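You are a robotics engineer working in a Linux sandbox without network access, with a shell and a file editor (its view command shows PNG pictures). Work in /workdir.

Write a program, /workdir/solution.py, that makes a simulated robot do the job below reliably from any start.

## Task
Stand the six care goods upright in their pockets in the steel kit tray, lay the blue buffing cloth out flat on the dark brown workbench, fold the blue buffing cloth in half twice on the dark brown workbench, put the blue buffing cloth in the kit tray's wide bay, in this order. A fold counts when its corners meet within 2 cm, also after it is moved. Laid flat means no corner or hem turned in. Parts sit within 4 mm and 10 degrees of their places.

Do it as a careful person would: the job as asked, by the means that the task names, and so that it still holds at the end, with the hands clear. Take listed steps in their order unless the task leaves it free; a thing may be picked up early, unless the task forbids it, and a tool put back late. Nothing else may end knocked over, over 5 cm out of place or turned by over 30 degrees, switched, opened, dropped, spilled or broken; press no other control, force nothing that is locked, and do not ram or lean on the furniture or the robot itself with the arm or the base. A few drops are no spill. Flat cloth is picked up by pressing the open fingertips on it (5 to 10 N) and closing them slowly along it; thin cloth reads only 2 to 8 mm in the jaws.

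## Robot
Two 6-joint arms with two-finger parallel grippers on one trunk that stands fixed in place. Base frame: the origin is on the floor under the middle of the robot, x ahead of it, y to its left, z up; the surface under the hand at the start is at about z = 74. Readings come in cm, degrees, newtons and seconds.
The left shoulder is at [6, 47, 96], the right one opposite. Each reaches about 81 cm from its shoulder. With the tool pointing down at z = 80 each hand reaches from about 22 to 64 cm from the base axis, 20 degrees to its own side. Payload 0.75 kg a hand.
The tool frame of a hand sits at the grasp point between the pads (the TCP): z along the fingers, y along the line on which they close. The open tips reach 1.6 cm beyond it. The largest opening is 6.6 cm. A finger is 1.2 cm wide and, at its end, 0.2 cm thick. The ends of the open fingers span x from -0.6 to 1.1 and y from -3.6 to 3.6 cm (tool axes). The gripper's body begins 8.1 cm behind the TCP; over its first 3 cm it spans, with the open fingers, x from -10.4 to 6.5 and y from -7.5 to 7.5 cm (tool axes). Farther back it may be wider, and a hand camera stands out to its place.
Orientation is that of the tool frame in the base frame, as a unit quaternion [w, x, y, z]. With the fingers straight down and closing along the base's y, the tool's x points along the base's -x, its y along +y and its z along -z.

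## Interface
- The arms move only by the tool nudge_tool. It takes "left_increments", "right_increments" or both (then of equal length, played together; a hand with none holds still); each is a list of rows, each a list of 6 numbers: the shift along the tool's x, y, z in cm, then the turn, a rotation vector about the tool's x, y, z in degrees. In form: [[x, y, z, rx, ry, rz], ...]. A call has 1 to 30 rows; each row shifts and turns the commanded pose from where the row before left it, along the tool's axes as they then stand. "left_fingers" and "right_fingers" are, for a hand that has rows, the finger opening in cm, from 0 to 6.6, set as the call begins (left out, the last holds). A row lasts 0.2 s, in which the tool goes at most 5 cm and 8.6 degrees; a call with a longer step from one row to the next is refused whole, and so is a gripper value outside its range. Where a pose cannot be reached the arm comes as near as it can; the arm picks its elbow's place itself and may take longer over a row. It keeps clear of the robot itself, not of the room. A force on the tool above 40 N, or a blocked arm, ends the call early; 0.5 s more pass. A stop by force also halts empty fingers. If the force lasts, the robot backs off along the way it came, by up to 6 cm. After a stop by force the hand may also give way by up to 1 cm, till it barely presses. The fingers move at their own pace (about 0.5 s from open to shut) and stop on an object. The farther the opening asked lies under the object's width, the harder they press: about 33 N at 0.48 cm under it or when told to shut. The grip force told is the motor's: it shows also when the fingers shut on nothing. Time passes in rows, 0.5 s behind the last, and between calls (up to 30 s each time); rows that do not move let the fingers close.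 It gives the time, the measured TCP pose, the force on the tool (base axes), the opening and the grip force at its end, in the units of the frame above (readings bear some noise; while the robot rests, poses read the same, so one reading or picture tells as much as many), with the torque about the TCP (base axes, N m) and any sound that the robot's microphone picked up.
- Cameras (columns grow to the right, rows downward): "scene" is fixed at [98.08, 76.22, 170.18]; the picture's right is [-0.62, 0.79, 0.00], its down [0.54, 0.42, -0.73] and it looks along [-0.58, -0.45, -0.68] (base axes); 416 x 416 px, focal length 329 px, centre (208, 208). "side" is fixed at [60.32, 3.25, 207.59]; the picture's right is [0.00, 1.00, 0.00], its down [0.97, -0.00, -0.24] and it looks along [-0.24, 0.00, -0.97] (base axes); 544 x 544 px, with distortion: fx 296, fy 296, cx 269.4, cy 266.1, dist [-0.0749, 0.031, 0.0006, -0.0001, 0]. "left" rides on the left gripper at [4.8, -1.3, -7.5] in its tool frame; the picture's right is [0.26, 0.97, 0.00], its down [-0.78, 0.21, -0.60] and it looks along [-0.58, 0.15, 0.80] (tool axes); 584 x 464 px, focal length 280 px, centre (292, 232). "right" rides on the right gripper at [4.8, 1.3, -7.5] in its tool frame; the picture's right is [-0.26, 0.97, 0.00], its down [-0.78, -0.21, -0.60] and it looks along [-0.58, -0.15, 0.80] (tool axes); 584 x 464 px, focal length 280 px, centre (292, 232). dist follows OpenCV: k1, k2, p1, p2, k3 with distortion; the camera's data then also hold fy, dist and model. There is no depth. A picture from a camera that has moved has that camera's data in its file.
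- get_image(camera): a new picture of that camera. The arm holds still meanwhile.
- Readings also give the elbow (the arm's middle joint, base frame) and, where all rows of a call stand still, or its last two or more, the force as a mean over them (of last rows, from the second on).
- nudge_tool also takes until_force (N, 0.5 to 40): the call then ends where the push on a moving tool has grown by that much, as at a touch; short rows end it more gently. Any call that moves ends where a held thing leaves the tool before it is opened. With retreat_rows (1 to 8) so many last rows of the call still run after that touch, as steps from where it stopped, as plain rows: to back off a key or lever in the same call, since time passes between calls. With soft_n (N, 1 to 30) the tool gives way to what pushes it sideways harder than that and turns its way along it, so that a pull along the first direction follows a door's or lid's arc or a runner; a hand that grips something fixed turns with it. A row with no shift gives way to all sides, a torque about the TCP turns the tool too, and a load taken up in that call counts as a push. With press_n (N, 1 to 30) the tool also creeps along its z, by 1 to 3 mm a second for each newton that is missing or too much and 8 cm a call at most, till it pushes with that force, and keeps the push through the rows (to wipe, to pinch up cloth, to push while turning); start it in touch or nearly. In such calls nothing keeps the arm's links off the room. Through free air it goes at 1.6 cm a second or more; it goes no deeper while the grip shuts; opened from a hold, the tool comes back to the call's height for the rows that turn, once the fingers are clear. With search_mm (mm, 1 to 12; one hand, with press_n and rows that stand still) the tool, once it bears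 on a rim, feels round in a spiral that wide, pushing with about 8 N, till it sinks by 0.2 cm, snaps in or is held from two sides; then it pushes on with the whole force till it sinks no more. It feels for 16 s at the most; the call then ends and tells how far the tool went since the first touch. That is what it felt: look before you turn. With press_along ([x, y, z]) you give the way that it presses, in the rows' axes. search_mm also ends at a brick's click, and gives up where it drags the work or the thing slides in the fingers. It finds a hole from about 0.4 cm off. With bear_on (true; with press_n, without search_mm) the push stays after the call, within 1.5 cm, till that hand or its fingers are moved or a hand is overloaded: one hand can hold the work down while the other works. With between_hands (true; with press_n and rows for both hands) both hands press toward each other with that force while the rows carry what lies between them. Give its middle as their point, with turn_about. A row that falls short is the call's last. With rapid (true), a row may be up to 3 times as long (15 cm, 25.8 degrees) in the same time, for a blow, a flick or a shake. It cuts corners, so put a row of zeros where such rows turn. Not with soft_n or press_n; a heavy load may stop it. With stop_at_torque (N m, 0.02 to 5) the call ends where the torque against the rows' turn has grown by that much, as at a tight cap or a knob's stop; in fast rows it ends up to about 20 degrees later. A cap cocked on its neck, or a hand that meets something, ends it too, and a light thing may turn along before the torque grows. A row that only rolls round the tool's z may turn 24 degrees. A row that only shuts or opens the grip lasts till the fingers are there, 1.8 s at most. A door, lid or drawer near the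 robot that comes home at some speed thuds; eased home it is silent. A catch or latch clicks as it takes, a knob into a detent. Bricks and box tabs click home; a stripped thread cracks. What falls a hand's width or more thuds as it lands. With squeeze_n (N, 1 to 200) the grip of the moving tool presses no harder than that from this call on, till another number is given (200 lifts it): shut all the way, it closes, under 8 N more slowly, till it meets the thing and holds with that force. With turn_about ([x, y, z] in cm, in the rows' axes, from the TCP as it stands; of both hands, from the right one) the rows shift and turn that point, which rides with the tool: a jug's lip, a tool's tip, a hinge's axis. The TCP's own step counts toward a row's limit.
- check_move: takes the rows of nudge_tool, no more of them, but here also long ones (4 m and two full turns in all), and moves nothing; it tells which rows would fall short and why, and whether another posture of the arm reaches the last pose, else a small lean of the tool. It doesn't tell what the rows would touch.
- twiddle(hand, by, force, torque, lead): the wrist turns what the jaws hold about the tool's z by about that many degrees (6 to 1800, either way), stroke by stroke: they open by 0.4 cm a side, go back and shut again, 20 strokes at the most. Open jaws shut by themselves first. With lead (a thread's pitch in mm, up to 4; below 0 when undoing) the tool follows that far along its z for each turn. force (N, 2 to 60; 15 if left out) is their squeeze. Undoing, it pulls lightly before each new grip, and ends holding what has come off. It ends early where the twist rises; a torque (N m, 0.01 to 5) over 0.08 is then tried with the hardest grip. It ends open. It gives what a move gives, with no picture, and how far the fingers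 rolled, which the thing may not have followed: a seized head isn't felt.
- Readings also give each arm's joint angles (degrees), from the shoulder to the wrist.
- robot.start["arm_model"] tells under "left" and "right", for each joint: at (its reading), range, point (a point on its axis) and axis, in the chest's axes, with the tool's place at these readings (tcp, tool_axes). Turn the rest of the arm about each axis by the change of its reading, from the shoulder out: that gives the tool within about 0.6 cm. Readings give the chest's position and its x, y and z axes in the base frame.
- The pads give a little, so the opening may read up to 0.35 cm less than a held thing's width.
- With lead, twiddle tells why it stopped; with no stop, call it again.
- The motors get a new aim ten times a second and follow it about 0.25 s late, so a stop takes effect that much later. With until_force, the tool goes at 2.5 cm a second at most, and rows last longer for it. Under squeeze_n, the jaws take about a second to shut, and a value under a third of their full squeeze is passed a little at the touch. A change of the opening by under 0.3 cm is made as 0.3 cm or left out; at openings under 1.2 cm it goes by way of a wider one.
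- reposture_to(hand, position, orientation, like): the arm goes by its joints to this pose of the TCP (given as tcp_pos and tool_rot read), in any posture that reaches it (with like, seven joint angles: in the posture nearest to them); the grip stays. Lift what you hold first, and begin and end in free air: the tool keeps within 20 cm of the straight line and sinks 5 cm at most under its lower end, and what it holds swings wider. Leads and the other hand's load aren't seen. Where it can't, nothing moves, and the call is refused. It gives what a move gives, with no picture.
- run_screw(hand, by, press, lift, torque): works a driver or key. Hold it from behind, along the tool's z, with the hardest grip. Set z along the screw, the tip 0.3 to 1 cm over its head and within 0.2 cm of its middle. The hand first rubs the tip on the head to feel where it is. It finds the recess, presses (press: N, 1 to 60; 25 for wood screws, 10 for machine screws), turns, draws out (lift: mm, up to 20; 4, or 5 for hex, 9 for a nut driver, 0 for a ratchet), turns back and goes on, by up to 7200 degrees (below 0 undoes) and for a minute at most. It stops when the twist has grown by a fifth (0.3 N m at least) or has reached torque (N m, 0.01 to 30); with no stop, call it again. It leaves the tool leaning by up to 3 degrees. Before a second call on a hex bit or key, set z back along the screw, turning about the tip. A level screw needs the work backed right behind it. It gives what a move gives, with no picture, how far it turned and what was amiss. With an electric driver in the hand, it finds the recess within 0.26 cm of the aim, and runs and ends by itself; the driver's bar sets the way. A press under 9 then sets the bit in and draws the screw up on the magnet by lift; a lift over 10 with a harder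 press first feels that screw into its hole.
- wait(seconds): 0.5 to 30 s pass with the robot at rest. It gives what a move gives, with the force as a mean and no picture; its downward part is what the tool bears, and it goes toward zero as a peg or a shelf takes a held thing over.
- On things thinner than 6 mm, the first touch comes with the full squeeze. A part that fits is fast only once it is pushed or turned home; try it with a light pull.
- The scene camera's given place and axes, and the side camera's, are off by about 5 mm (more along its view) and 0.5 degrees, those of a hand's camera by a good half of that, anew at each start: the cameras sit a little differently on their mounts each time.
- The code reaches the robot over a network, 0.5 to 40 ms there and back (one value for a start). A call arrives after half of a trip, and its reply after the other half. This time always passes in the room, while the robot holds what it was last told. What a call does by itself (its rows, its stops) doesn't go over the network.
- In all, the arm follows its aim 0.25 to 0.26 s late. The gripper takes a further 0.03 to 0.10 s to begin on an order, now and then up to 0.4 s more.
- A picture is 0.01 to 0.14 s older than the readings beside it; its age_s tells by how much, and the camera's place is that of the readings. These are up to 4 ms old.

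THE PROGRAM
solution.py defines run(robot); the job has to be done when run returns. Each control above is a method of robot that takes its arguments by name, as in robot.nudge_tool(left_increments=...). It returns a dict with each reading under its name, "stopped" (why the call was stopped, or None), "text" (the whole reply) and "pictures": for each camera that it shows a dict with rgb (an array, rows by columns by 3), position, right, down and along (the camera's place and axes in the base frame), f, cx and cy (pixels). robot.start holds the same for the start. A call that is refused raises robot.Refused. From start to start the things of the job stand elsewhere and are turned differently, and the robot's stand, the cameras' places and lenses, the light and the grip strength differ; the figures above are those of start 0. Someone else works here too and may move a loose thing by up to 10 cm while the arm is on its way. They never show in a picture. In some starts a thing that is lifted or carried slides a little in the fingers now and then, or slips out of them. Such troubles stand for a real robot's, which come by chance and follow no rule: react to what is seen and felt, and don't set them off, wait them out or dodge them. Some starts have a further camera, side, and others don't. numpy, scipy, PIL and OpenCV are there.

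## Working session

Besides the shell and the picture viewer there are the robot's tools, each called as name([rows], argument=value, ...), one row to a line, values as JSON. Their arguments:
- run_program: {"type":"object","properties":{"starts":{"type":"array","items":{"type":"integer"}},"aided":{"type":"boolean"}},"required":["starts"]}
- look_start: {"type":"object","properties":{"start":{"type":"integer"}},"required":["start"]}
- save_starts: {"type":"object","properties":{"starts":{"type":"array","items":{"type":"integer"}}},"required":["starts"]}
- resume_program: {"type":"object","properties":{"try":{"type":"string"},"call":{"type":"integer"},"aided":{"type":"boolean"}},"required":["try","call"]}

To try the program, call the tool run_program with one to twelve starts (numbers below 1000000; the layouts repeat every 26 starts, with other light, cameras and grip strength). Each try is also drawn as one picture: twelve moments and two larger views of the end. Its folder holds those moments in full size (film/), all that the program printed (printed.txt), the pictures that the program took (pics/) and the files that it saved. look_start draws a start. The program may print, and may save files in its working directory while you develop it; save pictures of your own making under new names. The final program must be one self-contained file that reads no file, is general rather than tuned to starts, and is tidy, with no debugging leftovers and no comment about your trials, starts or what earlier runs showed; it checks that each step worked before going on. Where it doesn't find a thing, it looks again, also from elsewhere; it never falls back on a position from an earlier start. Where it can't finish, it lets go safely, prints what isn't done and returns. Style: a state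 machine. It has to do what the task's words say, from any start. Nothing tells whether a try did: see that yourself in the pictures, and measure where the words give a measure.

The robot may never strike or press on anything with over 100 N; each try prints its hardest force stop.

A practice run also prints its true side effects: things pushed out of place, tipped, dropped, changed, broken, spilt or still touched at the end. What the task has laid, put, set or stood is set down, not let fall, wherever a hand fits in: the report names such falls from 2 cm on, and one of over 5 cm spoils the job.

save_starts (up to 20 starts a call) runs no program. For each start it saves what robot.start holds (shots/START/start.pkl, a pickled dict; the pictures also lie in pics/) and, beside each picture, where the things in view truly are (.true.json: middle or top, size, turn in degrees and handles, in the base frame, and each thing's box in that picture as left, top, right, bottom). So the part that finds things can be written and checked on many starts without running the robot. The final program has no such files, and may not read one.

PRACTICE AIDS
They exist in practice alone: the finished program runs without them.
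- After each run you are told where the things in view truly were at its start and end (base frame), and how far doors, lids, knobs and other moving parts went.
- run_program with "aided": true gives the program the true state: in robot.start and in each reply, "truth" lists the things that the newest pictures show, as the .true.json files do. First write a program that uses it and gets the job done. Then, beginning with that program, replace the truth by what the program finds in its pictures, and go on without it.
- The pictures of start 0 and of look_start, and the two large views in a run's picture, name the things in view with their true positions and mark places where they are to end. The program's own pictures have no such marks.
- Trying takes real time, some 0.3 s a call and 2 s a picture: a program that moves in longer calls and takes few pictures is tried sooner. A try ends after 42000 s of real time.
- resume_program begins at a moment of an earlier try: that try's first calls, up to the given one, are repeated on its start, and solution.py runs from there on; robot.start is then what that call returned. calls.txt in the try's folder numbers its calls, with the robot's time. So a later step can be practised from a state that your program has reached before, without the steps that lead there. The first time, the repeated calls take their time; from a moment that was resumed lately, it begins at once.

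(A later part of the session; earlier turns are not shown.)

```bash
cd /workdir && cat src/i_lay.py
```

```text
# ---------------------------------------------------------------- where and how to lay the cloth

def slant(arm, points, ahead=None):
    """Roughly the sine of the lean with which a hand reaches points on the bench, leaning outward or along `ahead`."""
    reach = points[..., :2] - arm.shoulder[:2]
    distance = np.linalg.norm(reach, axis=-1)
    along = distance if ahead is None else np.abs((reach * ahead[..., :2]).sum(-1))
    spare = 55.0 ** 2 - distance ** 2 + along ** 2
    return np.maximum(along - np.sqrt(np.abs(spare)) * np.sign(spare), 0) / 21.6


class Berths:
    """The places and headings at which a shape might be laid on the bench, each with its cost.

    In a berth's frame y runs along the shape, to the left, and the hands lay it along x, moving the `way` given by a sign."""

    def __init__(self, world, depth, length, hang, yaw=0.0):
        grid = np.meshgrid(np.arange(28, 62, 1.5), np.arange(-40, 36, 1.5), yaw + np.arange(-36, 37, 6.0), (1, -1), (7.5, 4.0))
        self.x, self.y, self.yaw, self.way, self.drag = (values.ravel() for values in grid)
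        self.world, self.depth, self.hang = world, depth, hang
        self.ahead = np.column_stack([np.cos(np.radians(self.yaw)), np.sin(np.radians(self.yaw))])
        self.left = self.ahead[:, ::-1] * (-1, 1)
        self.end = self.way * (depth / 2 - 1.6)
        self.start = self.end - self.way * (hang + self.drag)
        self.cost = ((self.yaw - yaw) / 40) ** 2 + (7.5 - self.drag) / 3
        across = np.linspace(-length / 2, length / 2, 9)
        room = np.min([on_chart(world.room, self.at(x, y)) for x in np.linspace(-depth / 2, depth / 2, 5) for y in across], 0)
        self.cost += 0.4 * over(3.5, room) ** 2 + 1e3 * (room < 0.8)
        self.keep_clear([self.start - 2 * self.way], across, 2.0)
        for place in world.cramped:
            self.cost += 2 * np.exp(-(np.hypot(self.x - place[0], self.y - place[1]) / 4) ** 2)

    def at(self, x, y):
        return np.column_stack([self.x, self.y]) + self.ahead * np.reshape(x, (-1, 1)) + self.left * np.reshape(y, (-1, 1))

    def keep_clear(self, xs, ys, margin):
        """Charge for points that come near to what stands on the bench."""
        gap = np.min([on_chart(self.world.to_any, self.at(x, y)) for x in xs for y in ys], 0)
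        self.cost += 0.5 * over(margin + 1.5, gap) ** 2 + 1e3 * (gap < margin - 1.5)

    def mind_bin(self, x, y):
        """Charge for a hand at a point whose body may come near to the bin."""
        self.cost += 0.25 * over(12.5, on_chart(self.world.to_bin, self.at(x, y))) ** 2

    def reach(self, arm, x, y, weight, ahead=None):
        """The cost of a hand's coming to a point."""
        points = self.at(x, y)
        sine = slant(arm, points, ahead)
        near = over(25.5, points[:, 0]) + over(26, np.linalg.norm(points - arm.shoulder[:2], axis=1))
        return weight * sine ** 2 + 100 * over(sine, 0.72) + near * min(weight, 4) / 4

    def carried_by(self, arms, span, weight):
        for arm in arms:
            y = arm.sign * span / 2
            self.cost += self.reach(arm, self.start, y, 1.0) + self.reach(arm, self.end, y, weight)
            self.mind_bin(self.end, y)

    def best(self, cost=0.0, count=14):
        """The cheapest berths that differ from each other."""
        cost = self.cost + cost
        for _ in range(count):
            i = cost.argmin()
            if cost[i] > 200:
                return
            frame = Pose(vec(self.x[i], self.y[i], BENCH), about_z(self.yaw[i]))
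            yield Lay(frame, self.way[i], self.start[i], self.end[i], self.hang, cost[i])
            near = np.hypot(self.x - self.x[i], self.y - self.y[i]) + np.abs(self.yaw - self.yaw[i]) / 4 < 2.9
            cost = np.where(near & (self.way == self.way[i]), np.inf, cost)


class Lay(collections.namedtuple("Lay", "frame way start end hang cost")):
    """The hanging cloth is lowered along a slope, so that its lower edge lands first and trails."""

    SHARES = (0.1, 0.25, 0.5, 0.75, 0.9, 1.0)

    def station(self, carry, x, height, span):
        spin = wrap(heading(self.frame.R[:, 1] if len(carry.arms) > 1 else self.way * self.frame.R[:, 0]) - heading(carry.line))
        return vec(*self.frame.apply((x, 0, height)), spin, span)

    def lifting(self, carry, span):
        start = self.station(carry, self.start, self.hang + 3.5, span)
        between = carry.station + (start - carry.station) * vec(0.25, 0.25, 0.7, 0.25, 0.0)
        return [carry.station + vec(0, 0, 4, 0, 0), between, start]

    def lowering(self, carry, span):
        return [self.station(carry, self.start + share * (self.end - self.start), 1.2 + (self.hang - 1.2) * (1 - share ** 1.3), span)
                for share in self.SHARES]

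    def ironing(self, carry, span):
        """For each hand, the pinch with which it lands, sweeping its corner out, and the one at which its parted fingers end."""
        strokes, ahead = [], self.way * self.frame.R[:, 0]
        station = self.lowering(carry, span)[-2]
        for held, tip in zip(carry.pinches, carry.tips(station)):
            outward, onward = (unit(tip - station[:3]), 2.3 * ahead) if len(carry.arms) > 1 else (ahead, 0)
            landed = Pinch(held.world, held.arm, tip - SWEEP * outward + onward, held.yaw + station[3])
            strokes.append((landed, landed.shifted(SWEEP * outward + landed.sideways(outward) * SPREAD / 2 + 2.2 * ahead)))
        return strokes


def pinches_near(world, sheet, arm, place, hem):
    """The best few pinches near a place on the outline that have both fingertips on the cloth, with their costs.

    Fingers that close along the `hem` leave the least of it to turn over."""
    centres = place + box_points(*[np.arange(-8, 8, 0.25)] * 2, (0,))
    distances, found = np.linalg.norm(centres - place, axis=1), {90: [], -90: []}
    for askew in np.arange(-90, 90, 22.5):
        closing = about_z(askew) @ hem
        inside = np.min([on_chart(sheet.depth, centres + side * closing) for side in (-SPREAD / 2 - 0.7, 0, SPREAD / 2 + 0.7)], 0)
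        far = distances + 100 * (inside < 1.1)
        for facing in found:
            pinch = Pinch(world, arm, centres[far.argmin()], heading(closing) + facing)
            found[facing].append((pinch.cost + far.min() / 2 + abs(askew) / 60, pinch))
    cost = lambda entry: entry[0]
    return sorted([entry for own in found.values() for entry in sorted(own, key=cost)[:2] if cost(entry) < 50], key=cost)


def pinch_pairs(options, count=8):
    """The best pairs of pinches, from two lists with costs, at which the arms keep clear of each other."""
    pairs = sorted(itertools.product(*options), key=lambda pair: pair[0][0] + pair[1][0])
    apart = lambda a, b: min(arms_apart({a.arm: first, b.arm: second}) for first, second in
                             ((a.joints, b.joints), (a.lookout_joints, b.joints), (a.joints, b.lookout_joints)))
    return itertools.islice(((a, b) for (_, a), (_, b) in pairs if apart(a, b) > 2.5), count)


def folding_pinches(world, arm, middle, frame):
    """The pinches, with their costs, that a hand can make at the middle of the flat cloth's short hem."""
    pinches = [Pinch(world, arm, middle - 2 * arm.sign * frame.R[:, 1], heading(frame.R[:, 0]) + facing, 25.0) for facing in (-90, 90)]
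    return [(pinch.cost, pinch) for pinch in pinches if np.isfinite(pinch.cost)]


def long_hems(sheet):
    """Pairs of the outline's tips that may end a long hem that lies on top, with how doubtful each is, the likeliest first."""
    found = []
    for a, b in itertools.combinations(sheet.tips(), 2):
        flaws = [tip.flaw + min(min(angle_between(leg, unit(other.place - tip.place)) for leg in tip.legs) / 30, 1)
                 for tip, other in ((a, b), (b, a))]
        shortfall = LENGTH - norm(a.place - b.place)
        doubt = 0.6 * sum(flaws) + min(flaws) + max((shortfall / 4.5) ** 2, -shortfall) + 6 * (1 - sheet.alignment(a.place, b.place))
        found.append((doubt, a.place, b.place))
    return sorted(found, key=lambda entry: entry[0])


def far_ends(sheet):
    """The two points of the outline that are the farthest apart."""
    distances = spatial.distance.cdist(sheet.outline, sheet.outline)
    return [sheet.outline[i] for i in np.unravel_index(distances.argmax(), distances.shape)]


Spreading = collections.namedtuple("Spreading", "ends carry lay least most")


def plan_spreading(world, arms, sheet, ends, is_hem):
    """How to take the cloth at two ends, stretch it and lay it down again, or None.

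    Held by a diagonal, its other two corners then show. Held by a long hem it lies flat, if it keeps the same face up."""
    left, right = arms
    berths = Berths(world, WIDTH, LENGTH, 26.0) if is_hem else Berths(world, 23.5, 47.0, 22.0)
    berths.carried_by(arms, 31.5 if is_hem else 39.0, 3.0)
    if is_hem:
        berths.cost += sum(berths.reach(arm, 0, arm.sign * 17.4, 6.0, berths.left) for arm in arms)
        berths.mind_bin(0, -17.4)
    else:
        berths.cost += np.min([berths.reach(arm, -berths.way * 9.5, arm.sign * 5, 4.0) for arm in arms], 0)
    foldable = lambda lay: not is_hem or all(folding_pinches(world, arm, lay.frame.apply((0, arm.sign * y, 0)), lay.frame)
                                             for arm in arms for y in (LENGTH / 2 - 1, LENGTH / 2 + 1))
    for ends in sorted((ends, ends[::-1]), key=lambda pair: sum(norm(end - arm.shoulder) ** 2 for end, arm in zip(pair, arms))):
        hem = unit(ends[0] - ends[1])
        leading = np.sign((ends[0] - sheet.outline.mean(0)) @ np.cross(hem, UP))
        for pinches in pinch_pairs([pinches_near(world, sheet, arm, end, hem) for arm, end in zip(arms, ends)]):
            carry = Carry(pinches)
            least, most = (carry.station[4] - 5.0, LENGTH - 5.5) if is_hem else (max(carry.station[4] - 5.0, 24.0), 43.0)
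            lays = berths.best(1e3 * (berths.way != leading), 40) if is_hem else berths.best(7.0 * (berths.way < 0), 16)
            for lay in itertools.islice(filter(foldable, lays), 12):
                if all(pinch.joints is not None for stroke in lay.ironing(carry, most - 3) for pinch in stroke if is_hem) \
                        and all(carry.passable(world, lay.lifting(carry, least) + lay.lowering(carry, span)) for span in (least, most)):
                    return Spreading(ends, carry, lay, least, most)
    return None


def plan_pulling(world, arms, sheet, places):
    """How one hand can take the cloth near one of the places and draw it out long across the bench, or None."""
    berths = Berths(world, 40.0, 22.0, 35.0, 90.0)
    berths.cost += sum(berths.reach(arm, 19 * arm.sign, 0, 4.0) for arm in arms)
    berths.mind_bin(-19, 0)
    for place in places:
        near = sheet.outline[np.linalg.norm(sheet.outline - place, axis=1) < 10]
        inward = unit(near.mean(0) - place + 0.02 * (sheet.outline.mean(0) - place))
        spin = wrap(berths.yaw + 90 * (1 + berths.way) - heading(inward))
        for arm in sorted(arms, key=lambda arm: norm(place - arm.shoulder)):
            cost = berths.reach(arm, berths.start, 0, 1.0) + berths.reach(arm, berths.end, 0, 6.0, berths.left)
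            for _, pinch in pinches_near(world, sheet, arm, place, inward)[:3]:
                carry = Carry([pinch], pinch.point + 20 * inward)
                for lay in berths.best(cost + np.abs(spin) / 120, 8):
                    if carry.passable(world, high_lifting(carry, lay) + lay.lowering(carry, 0)):
                        return Spreading([place], carry, lay, 0, 0)
    return None


def high_lifting(carry, lay):
    """Stations that lift the cloth straight up before they take it anywhere."""
    start = lay.station(carry, lay.start, lay.hang + 3, 0)
    return [carry.station + vec(0, 0, lay.hang + 6, 0, 0), start + vec(0, 0, 5, 0, 0), start]


def face_grips(world, arms, corner, inward, side, inset, depth, askews):
    """The face grips at a corner that the first of the arms has reach and room for, each with its joints when it is in."""
    arm = arms[0]
    for askew, stroker, facing in itertools.product(askews, arms, (90 * arm.sign, -90 * arm.sign)):
        grip = FaceGrip(world, arm, stroker, corner, inward, side, inset, depth, facing, askew)
        joints = grip.joints_when_in()
        if joints is not None:
            yield grip, joints


def folding_over(grip, corner):
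    """The poses that roll a strip's gripped end over and draw it onto the corner at the other end, and those that leave it.

    The hand stays so low that the cloth to either side of it stands up instead of flopping over."""
    along = unit(corner - grip.corner)
    side = unit(grip.side - along * (grip.side @ along))
    half = norm(corner - grip.corner) / 2
    crease, run = corner - grip.inset * side - half * along, half - grip.depth + V.get("over", 0.2)
    stations = ((-0.9, 3.6, 38), (-0.76, 5.2, 5), (-0.46, 5.5, -25), (0, 5.0, -22), (0.44, 4.7, -22), (0.82, 3.7, -22), (0.97, 2.6, -27), (1, 1.2, -40))
    beyond = crease + (run + 3.3) * along
    return ([grip.pose(crease + share * run * along + height * UP, roll) for share, height, roll in stations],
            [grip.pose(beyond + 2.8 * UP, -28), grip.pose(beyond + 10 * UP, -10)])


def plan_second_fold(world, arm, corners, side):
    """The grip with which the right hand folds a strip from one open corner onto the other, or None."""
    for grip, joints in face_grips(world, [arm], corners[0], unit(corners[1] - corners[0]), side, 7.6, V.get("depth2", 1.7), (0, 10, -10)):
        if passage(world, joints, [[pose] for pose in itertools.chain([grip.shut()], *folding_over(grip, corners[1]))]):
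            return grip
    return None


def plan_first_fold(world, arms, sheet):
    """How to take the flat cloth by the middles of its short hems and lay it down as a strip, or None."""
    left, right = arms
    frame = sheet.rectangle()[0]
    middles = [(sheet.corner(1, arm.sign)[0] + sheet.corner(-1, arm.sign)[0]) / 2 for arm in arms]
    options = [folding_pinches(world, arm, middle, frame) for arm, middle in zip(arms, middles)]
    berths = Berths(world, WIDTH / 2, LENGTH, 14.5)
    berths.carried_by(arms, LENGTH - 4, 6.0)
    end, hem = LENGTH / 2, -berths.way * WIDTH / 4
    wrist = lambda arm, x, y: np.linalg.norm(berths.at(x, y) - arm.shoulder[:2], axis=1)
    berths.cost += 0.15 * over(wrist(right, 0, end + 8.5), 55.5) ** 2 + 0.15 * over(wrist(right, 0, -end - 17), 53) ** 2
    berths.cost += 0.05 * over(wrist(left, hem * 0.3, end + 13), 52) ** 2 + berths.reach(left, hem * 0.3, end - 1.4, 3.0, berths.left)
    berths.cost += 1.5 * (berths.way < 0) + 3 * (berths.drag < 7)
    for sign, offset in ((1, 0.3 * hem), (-1, 0 * hem)):
        berths.keep_clear([offset + x for x in (-6.5, 2, 10.4)], (sign * (end + 10), sign * (end + 15.5)), 1.5)
    for plan_on, pinches in itertools.product((plan_stowing_cloth, plan_dragging), pinch_pairs(options, 2)):
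        carry = Carry(pinches)
        for lay in berths.best(count=20):
            side = -lay.way * lay.frame.R[:, 0]
            corners = [lay.frame.apply((0, y, 0)) + side * WIDTH / 4 for y in (-end, end)]
            span = carry.station[4]
            if carry.passable(world, lay.lifting(carry, span) + lay.lowering(carry, span)) \
                    and plan_second_fold(world, right, corners, side) \
                    and plan_on(world, arms, corners[1], -lay.frame.R[:, 1], side):
                return middles, carry, lay
    return None


def stowing(grip, way, roll):
    """The poses that carry the folded cloth from its corner grip to the tray's bay, those that lay it in and those that leave it.

    It hangs along its diagonal, and is laid along that: the far corner lands first and trails."""
    tray = grip.world.tray
    spin = wrap(heading(way * tray.R[:, 1]) - heading(grip.inward))
    inward, side, back = (about_z(spin) @ own for own in (grip.inward, grip.side, grip.way))
    end = tray.apply((BAY, 0, FLOOR)) - V.get('end', 9.4) * inward + (V.get('wide', 6.9) - grip.inset) * side + grip.depth * back
    at = lambda behind, height, lean: grip.pose(end + behind * back + height * UP, lean, spin)
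    high = grip.hem + 33 * UP + 8 * grip.way
    carrying = [grip.pose(grip.hem + 6 * UP + 4 * grip.way, 45), grip.pose(grip.hem + 15 * UP + 7 * grip.way, 35)]
    carrying += [grip.pose(high + share * flat(end + 23 * back - high), 25, share * spin) for share in np.linspace(0, 1, 7)]
    laying = [at(*station, 25) for station in ((23, 22.5), (21, 20.2), (17, 17), (12.5, 13.2), (7.5, 9), (3.4, 5))]
    return carrying, laying + [at(0.6, 2.8, roll), at(0, 1.4, roll)], [at(-1.5, 3, roll), at(-2.6, 5.5, 0.8 * roll), at(-2.6, 12, 0.3 * roll)]


def pinning(grip, arm, joints):
    """The pinch with which the other hand holds the folded cloth down, clear of the hand that has those joints; or None."""
    for inside, yaw in itertools.product((13.5, 15.5), (0, 60, -60)):
        pin = Pinch(grip.world, arm, grip.corner + inside * grip.inward - 7.5 * grip.side, heading(grip.inward) + yaw)
        if np.isfinite(pin.cost) and min(arms_apart({**own, arm: pin.joints}) for own in joints) > 2.5:
            return pin
    WHY['pin'] += 1
    return None


def plan_stowing_cloth(world, arms, corner, inward, side):
    """The left hand's grip on the folded cloth, the right hand's pin, and the cloth's way and the hand's roll in the bay; or None."""
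    for grip, entered in face_grips(world, arms, corner, inward, side, 6.0, V.get('depth4', 2.9), (0,)):
        held = grip.at_corner()
        astray = held.shifted(1.2 * unit(flat(corner - arms[0].shoulder)))
        slid = passage(world, entered, [[astray.lower_tip(held.depth, 0.0)], [held.lower_tip(held.depth, 1.1)]], 1.0)
        shut = slid and passage(world, slid, [[held.shut()]], 1.0)
        pin = shut and pinning(grip, arms[1], (entered, slid, shut))
        ways = sorted((1, -1), key=lambda way: -way * world.tray.R[:, 1] @ inward)
        for roll, way in itertools.product((30, 22, 14), ways if pin else ()):
            if passage(world, shut, [[pose] for pose in itertools.chain(*stowing(held, way, roll))], 0.1, 1.4):
                return grip, pin, way, roll
    return None


def plan_dragging(world, arms, corner, inward, side):
    """How a hand, bearing on the folded cloth's middle, slides it to where it can be taken: the pinches on the way, or None."""
    arm_of = lambda along, across: along * QUARTER[1] / 2 * inward + across * QUARTER[0] / 2 * side
    middle, (left, right) = corner + arm_of(1, -1), arms
    berths = Berths(world, *QUARTER, 0.0)
    turns = wrap(berths.yaw - 90 - heading(inward))
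    wrist = np.linalg.norm(berths.at(0, QUARTER[1] / 2 + 14) - left.shoulder[:2], axis=1)
    berths.keep_clear((-9, 0, 9), QUARTER[1] / 2 + vec(10, 15.5), 2.0)
    cost = 0.1 * over(wrist, 50) ** 2 + 0.1 * over(30, wrist) ** 2 + berths.reach(right, 0, -3, 6.0) + 1e3 * (berths.way < 0)
    for lay in berths.best(cost + np.hypot(berths.x - middle[0], berths.y - middle[1]) / 10 + np.abs(turns) / 60, 20):
        shift, spin = lay.frame.p - middle, wrap(heading(-lay.frame.R[:, 1]) - heading(inward))
        shares = np.linspace(0, 1, int(max(norm(shift), abs(spin) / 6)) + 3)
        swept = [middle + share * shift + about_z(share * spin) @ arm_of(*signs) for share in shares for signs in itertools.product((-1, 0, 1), repeat=2)]
        room = on_chart(world.room, np.array(swept))
        if room.min() >= min(room[:9].min(), 1.0) - 0.4 \
                and plan_stowing_cloth(world, arms, lay.frame.p + about_z(spin) @ (corner - middle), about_z(spin) @ inward, about_z(spin) @ side):
            for arm, yaw in itertools.product((right, left), heading(inward) + vec(0, 180, 90, -90)):
                pinches = [Pinch(world, arm, middle + share * shift, yaw + share * spin) for share in shares]
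                if all(pinch.joints is not None for pinch in pinches) and np.isfinite(pinches[0].cost) \
                        and np.abs(np.diff([pinch.joints for pinch in pinches], axis=0)).max() < 8:
                    return pinches
    return None
```

```bash
cd /workdir && cat src/dev3.py && cat o.sh && cat tv.py && cat av.py
```

```text
import pickle, time
LOG=[]; OUT=open('out.txt','w'); T0=time.time(); WHY=collections.Counter()
np.set_printoptions(linewidth=200,suppress=True,precision=2,legacy='1.25')
class Spy:
    def __init__(s,r): s.r=r; s.start=r.start; s.Refused=r.Refused; s.clock=r.start.get('clock',0); s.truth=r.start.get('truth'); s.n=0; s.last=r.start; s.aided='truth' in r.start; SPY.append(s)
    def __getattr__(s,name):
        def call(**k):
            try: r=getattr(s.r,name)(**k)
            except s.Refused as e: P('REFUSED',name,str(e)[:200]); s.n+=1; raise
            s.n+=1; s.clock=r.get('clock',s.clock); s.truth=r.get('truth',s.truth); s.aided|='truth' in r
            if 'clock' in r: s.last=r
            extra={k:v for k,v in r.items() if k not in ('text','pictures','truth','stopped','clock','chest position','chest axes') and not k.startswith(('left_','right_')) and 'joints allow' not in k and 'stops so far' not in k}
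            if extra and name!='get_image': P('EXTRA',name,str(extra)[:400])
            if r.get('stopped'): P('STOPPED',name,r['stopped'])
            return r
        return call
V={}; SPY=[]; JOBS=[]; GAUGE=[np.zeros(3)]
def P(*a): print('[%d %.0fs]'%(SPY[0].n,SPY[0].clock),*a,file=OUT,flush=True)
def true(name): return [t for t in (SPY[0].truth or []) if name in t['name']]
def CLOTH(tag,grip=None):
    if not SPY[0].aided: return
    cams=JOBS[0].body.fixed_cameras
    if grip is not None: JOBS[0].body.look(grip.arm); LOG[-1]['tag']=tag; cams=[None]+cams
    if tag=='decide': cams=[None]+cams
    TRUTH.clear()
    for cam in cams:
        if cam: SPY[0].get_image(camera=cam)
        if true('blue'): break
    else: return P('TRUE',tag,'not seen')
    t=true('blue')[0]; tr=true('steel kit tray')
    if tr: GAUGE[0]=flat(JOBS[0].world.tray.p-tr[0]['centre'])
    c=np.array(t['own_corners'])+GAUGE[0]; d=np.sort(spatial.distance.pdist(c)); h=np.sort(spatial.distance.pdist(c[:,:2]))
    TRUTH[:]=[d,t]
    if tag in('down','FINAL','hang'):
        l=JOBS[0].world.tray.local(c); P('TRUE',tag,'x',(l[:,0]-BAY).round(1),'y',l[:,1].round(1),'z',(c[:,2]-FLOOR).round(1),'top',t['top_z'],'max %.1f'%d[-1])
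    elif grip is None: P('TRUE',tag,'open',t['lies_open'],'top',t['top_z'],(c-BENCH*UP).round(1).tolist(),'gaps',d.round(1),'level %.1f'%h[-1])
    else: P('TRUE',tag,'in',((c-grip.hem)@grip.inward).round(1),'side',((c-grip.hem)@grip.side).round(1),'z',(c[:,2]-BENCH).round(1),'top',t['top_z'],'max %.1f'%d[-1])
VIEWS=[]; TRUTH=[]; OPT=eval('dict(%s)'%open('/workdir/opts.txt').read())
def EXTRA(job,point):
    a=job.left; qs=list(itertools.islice(a.viewpoints(point,(26,30,34),87),30))
    for q in qs[::max(len(qs)//3,1)][:3]: job.body.travel(a,q,fingers=OPEN); job.body.look(a); LOG[-1]['tag']='bay'
_decide=ClothJob.decide
def decide(s):
    r=_decide(s); P('VERDICT',r.__name__)
    if TRUTH and OPT.get('gate'):
        d,t=TRUTH
        if r.__name__=='fold_again' and d[1]>2.3: P('GATE strip'); s.done=[]; r=s.spread
        if r.__name__=='stow' and d[-1]>2.6: P('GATE quarter'); s.done=[]; r=s.pull
    return None if OPT.get('once') and r.__name__ in('spread','pull') and s.attempts['first fold'] else r
ClothJob.decide=decide
_add=Sheet.add
def add(s,v):
    if not s.sharpness.any(): VIEWS.clear()
    VIEWS.append(v); _add(s,v)
Sheet.add=add
def SHOW(job):
    sheet=job.sheet; im=np.zeros(BENCH_CHART.shape+(3,),np.uint8); best=np.zeros(BENCH_CHART.shape)
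    for v in VIEWS:
        s=sharpness(v,CLOTH_POINTS); b=s>best; im[b]=sample(v.rgb,v.project(CLOTH_POINTS))[b]; best[b]=s[b]
    im=(255*(im/255.)**0.7).astype(np.uint8)
    for t in sheet.tips(): cv2.circle(im,tuple(np.round(BENCH_CHART.cells(t.place)).astype(int).tolist()),4,(255,0,0),1)
    im=cv2.getRectSubPix(im,(260,300),tuple(map(float,BENCH_CHART.cells(sheet.outline.mean(0))))).transpose(1,0,2)[::-1,::-1]
    cv2.imwrite('sheet_%04d.jpg'%SPY[0].n,np.ascontiguousarray(im[:,:,::-1])); P('  views',len(VIEWS))
_look=Body.look
def look(self,arm):
    v=_look(self,arm); v.n=SPY[0].n
    LOG.append(dict(n=SPY[0].n,side=arm.side,q=arm.q.copy(),pose=(v.pose.p,v.pose.R),mount=(arm.mount.p,arm.mount.R),opening=arm.opening,truth=SPY[0].truth,errors=arm.errors.copy(),tint=v.bench_tint))
    return v
Body.look=look
def dump(**k): pickle.dump(dict(log=LOG,start={a:b for a,b in SPY[0].start.items() if a!='pictures'},**k),open('log.pkl','wb'))
def bare_view(v):
    for k in ('smooth','shade','tint','tint_bounds','rgb'): v.__dict__.pop(k,None)
    v.likenesses={}; return v
class Saver(pickle.Pickler):
    def persistent_id(s,o):
        if isinstance(o,type) and globals().get(o.__name__) is o and o.__module__==Pose.__module__: return ('cls',o.__name__)
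        if isinstance(o,Spy): return ('robot',)
        if isinstance(o,Kind): return ('kind',o.name)
        if isinstance(o,np.ndarray) and o.shape[:2]==(464,584) and o.dtype==np.float32: return ('none',)
class Loader(pickle.Unpickler):
    def persistent_load(s,p): return None if p[0]=='none' else globals()[p[1]] if p[0]=='cls' else SPY[0] if p[0]=='robot' else KINDS[p[1]]
def mark(r): return [r['clock']]+list(r['left_tcp_pos'])+list(r['right_tcp_pos'])
def keep(job,state):
    import gzip
    with gzip.open('ck_%d.pkz'%SPY[0].n,'wb',1) as f:
        pickle.dump(dict(n=SPY[0].n,mark=mark(SPY[0].last),state=state),f); Saver(f).dump(job)
    P('KEPT',state)
def opener(f):
    import gzip
    return gzip.open(f,'rb') if f.endswith('z') else open(f,'rb')
def revive():
    import glob
    m=np.array(mark(SPY[0].start)); best=[]
    for f in glob.glob('/workdir/runs/*/ck_*.pk?'):
        h=pickle.load(opener(f)); d=np.abs(np.array(h['mark'])-m); best.append((d[0]*0.05+d[1:].sum(),f))
    d,f=min(best,key=lambda b:(round(b[0],2),[-ord(c) for c in b[1]]))
    with opener(f) as fh: h=pickle.load(fh); job=Loader(fh).load()
    (job.world.__dict__).setdefault('cramped',[]); job.__dict__.setdefault('holds',[]); SPY[0].n=h['n']; P('REVIVED',f,'%.2f'%d,h['state']); job.body.note(SPY[0].start)
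    if d>1.0:
        for arm in job.body.arms: job.body.synchronise(arm)
    return job,h['state']
KEEP={'chart_bench','fold_once','fold_again','stow','spread'}
def drive(job,state):
    while state:
        if state.__name__ in KEEP: keep(job,state.__name__)
        if state.__name__ in('spread','pull') and time.time()-T0>OPT.get('real',1e9): return P('TIME')
        if state.__name__=='choose' and not OPT.get('goods',1): return
        if state.__name__ in OPT.get('stop',()): return
        WHY.clear(); t=time.time()
        try: state=state()
        except Trouble as trouble: state=job.recover(state,trouble)
        if WHY: P('  why',dict(WHY))
Machine.run=drive
def variant():
    L=open('/workdir/variants.txt').read().strip().split('\n'); open('/workdir/variants.txt','w').write('\n'.join(L[1:]+L[:1])); P('VARIANT',L[0]); return eval('dict(%s)'%L[0])
def main(robot):
    if robot.start['clock']<1:
        job=Job(robot); JOBS.append(job); job.run(job.wake); state='finish'
    else:
        job,state=revive(); JOBS.append(job); V.update(variant())
        for k in V:
            if k.isupper(): setattr(FaceGrip,k,V[k])
    if isinstance(job,Job):
        job=ClothJob(job); state='chart_bench'
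    job.run(getattr(job,state)); job.job.finish(); P('END',job.done,dict(job.attempts))
def run(robot):
    robot=Spy(robot)
    try: main(robot)
    except Exception:
        import traceback; P(traceback.format_exc()); print('EXC')
    P('real',time.time()-T0)
    dump()
#!/bin/bash
for r in "$@"; do for d in runs/${r}_start*; do echo "== $d"; cut -c1-${W:-190} $d/out.txt | grep -av "tray share\|KEPT\|DONE\|END\|REVIVED\|offset\|views"; done; done
exec(open('an.py').read())
ims=[]; n=int(os.environ.get('N',5))
for r in sys.argv[1:]:
    d=os.path.basename(glob.glob('runs/%s_start*'%r if '_' not in r else 'runs/'+r)[0]); L,vs=hand_views(d,lambda e:'tag' in e); row=[]
    for v in vs[-n:]:
        im=(255*(v.rgb/255.)**0.7).astype(np.uint8); im=im[0:330,130:470] if v.e['tag']!='bay' else im[0:388,92:492]; im=cv2.resize(im,(300,290),interpolation=cv2.INTER_AREA); cv2.putText(im,r+' '+v.e['tag'],(3,14),0,0.5,(255,255,0),1); row.append(im)
    ims+=row+[row[0]*0]*(n-len(row))
save('a.jpg',grid(ims,n))
exec(open('an.py').read())
ims=[]
for r in sys.argv[1:]:
    d=os.path.basename(glob.glob('runs/%s_start*'%r if '_' not in r else 'runs/'+r)[0]); L,vs=hand_views(d,lambda e:'tag' in e and e['side']=='left' and e['tag']!='bay'); row=[]
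    for v in vs[-5:]:
        im=(255*(v.rgb/255.)**0.6).astype(np.uint8); im=im[60:330,170:440]; im=cv2.resize(im,(300,300),interpolation=cv2.INTER_CUBIC); cv2.putText(im,r+' '+v.e['tag'],(3,14),0,0.5,(255,255,0),1); row.append(im)
    ims+=row+[row[0]*0]*(5-len(row))
save('a.jpg',grid(ims,5))
```

```bash
cd /workdir && ./o.sh 162 164 165; ls runs/164_start9 runs/164_start9/film | head -40
```

```text
== runs/162_start9
[316 586s] VARIANT depth4=2.1,enter=4.2,wing=4.2,pin=0
[323 603s]   pressed left lean 12.0 [ 0.2 -0.1  0.4] F 11.1
[332 614s] TRUE arch in [ 0.3  0.9 -0.   1.1] side [3.6 3.8 4.2 3.3] z [0.1 0.2 0.5 0.6] top 76.6 max 1.4
[333 615s]   touch [-0.97  0.32] [-5.9 11.7 13.3]
[334 617s]   slid [0.72 0.35] [-3.3  6.6  5.4]
[335 619s]   in [2.28 0.83]
[336 619s] TRUE in in [1.8 1.9 0.7 1.8] side [2.9 3.9 4.4 3.7] z [0.2 0.1 0.7 0.9] top 76.6 max 1.9
[338 622s] TRUE in slid in [1.8 2.  1.2 2.1] side [2.9 4.2 4.9 4.1] z [0.6 0.1 0.9 1. ] top 76.5 max 2.2
[340 623s] TRUE shut 0.30 in [0.6 1.9 1.4 2.2] side [2.5 3.1 3.5 3.1] z [0.3 2.1 3.6 3.2] top 77.6 max 3.5
[344 633s] TRUE hang x [-0.2 -3.  -3.1 -3.5] y [-11.6 -12.9 -12.8 -13.4] z [11.9 33.8 35.3 34.6] top 109.7 max 23.6
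[346 638s] TRUE down x [4.3 5.6 5.3 5. ] y [-4.1  4.6  4.7  4.2] z [0.3 6.3 7.8 7.2] top 82.2 max 11.6
[351 642s] TRUE FINAL x [5.8 7.7 7.6 7.2] y [-1.7  9.3 10.5  9.5] z [0.3 0.1 0.3 0.6] top 77.0 max 12.2
[353 643s]   why {'joints left': 1}
[353 643s] real 132.7452495098114
== runs/164_start9
[316 586s] VARIANT depth4=2.2
[324 604s]   pressed left lean 12.0 [ 0.  -0.1  0.4] F 8.6
[330 612s] TRUE arch in [ 0.3  0.8 -0.2  0.9] side [4.9 5.2 5.6 4.6] z [0.1 0.2 0.5 0.6] top 76.5 max 1.5
[331 614s]   touch [-0.9   0.33] [-5.  11.8 13.3]
[332 616s]   slid [0.85 0.34] [-2.5  4.5  5.1]
[333 617s]   in [2.23 0.8 ]
[335 618s] TRUE shut 0.36 in [0.6 0.8 0.1 1.2] side [3.7 5.  5.8 5.5] z [0.1 1.5 2.6 2.2] top 77.1 max 3.3
[339 627s] TRUE hang x [-1.9 -0.5  0.4  0.2] y [ -9.7  -9.7  -9.8 -10.9] z [29.3 29.8 31.2 30.1] top 106.1 max 3.0
[342 631s] TRUE down x [2.1 3.3 4.4 4.1] y [4.5 4.3 4.  3.1] z [ 7.6  8.4 10.   8.9] top 84.8 max 3.4
[345 633s] TRUE down x [4.2 5.2 6.2 5.9] y [9.8 9.5 9.5 8.7] z [1.1 2.6 4.3 3.6] top 79.2 max 3.8
[350 637s] TRUE FINAL x [5.1 5.9 6.3 6.2] y [10.4 10.4 11.1  9.8] z [0.1 0.1 0.2 0.5] top 76.5 max 1.4
[352 638s]   why {'joints left': 1}
[352 638s] real 158.6242232322693
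== runs/165_start9
[316 586s] VARIANT depth4=2.2,inset=5.5,r0=5,path=((19,21),(17,18.7),(13,15),(9,11.5),(5.5,7.5)),tail=((4.5,5,-10),(2.2,3.4,-5),(0.6,2.2,15),(0,1.4,30))
[325 604s]   pressed left lean 12.0 [ 0.  -0.   0.3] F 9.3
[331 613s] TRUE arch in [0.6 1.1 0.1 1.4] side [4.3 4.7 5.1 4.8] z [0.1 0.2 0.3 0.6] top 76.4 max 1.3
[332 614s]   touch [-1.01  0.31] [-5.4 11.9 13.5]
[333 616s]   slid [0.88 0.35] [-1.7  4.6  4.6]
[334 618s]   in [2.28 0.91]
[336 619s] TRUE shut 0.40 in [1.2 0.9 0.2 1.3] side [2.1 4.7 5.1 4.8] z [0.1 0.7 2.2 1.8] top 77.0 max 3.8
[340 629s] TRUE hang x [-4.7 -0.4  1.   0.6] y [-10.4 -10.2 -12.  -12.5] z [28.  29.9 31.7 30.6] top 106.2 max 7.0
[343 633s] TRUE down x [-1.1  3.1  5.2  4.8] y [4.  5.  2.  1.8] z [5.2 7.3 9.7 8.7] top 84.2 max 8.0
[346 635s] TRUE down x [-0.1  3.2  6.6  6.1] y [7.5 9.1 8.  7.4] z [0.1 1.1 4.2 3.3] top 78.9 max 7.9
[351 640s] TRUE FINAL x [-0.2  3.3  6.4  6.3] y [7.5 9.3 9.6 8.2] z [0.1 0.1 0.1 0.4] top 76.5 max 7.0
[353 641s]   why {'joints left': 1}
[353 641s] real 182.51894736289978
runs/164_start9:
calls.txt
ck_316.pkz
film
film.png
log.pkl
out.txt
pics
printed.txt
solution.py

runs/164_start9/film:
00_586s.png
01_586s.png
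02_586s.png
03_617s.png
04_617s.png
05_617s.png
06_617s.png
07_617s.png
08_617s.png
09_638s.png
10_638s.png
11_638s.png
```

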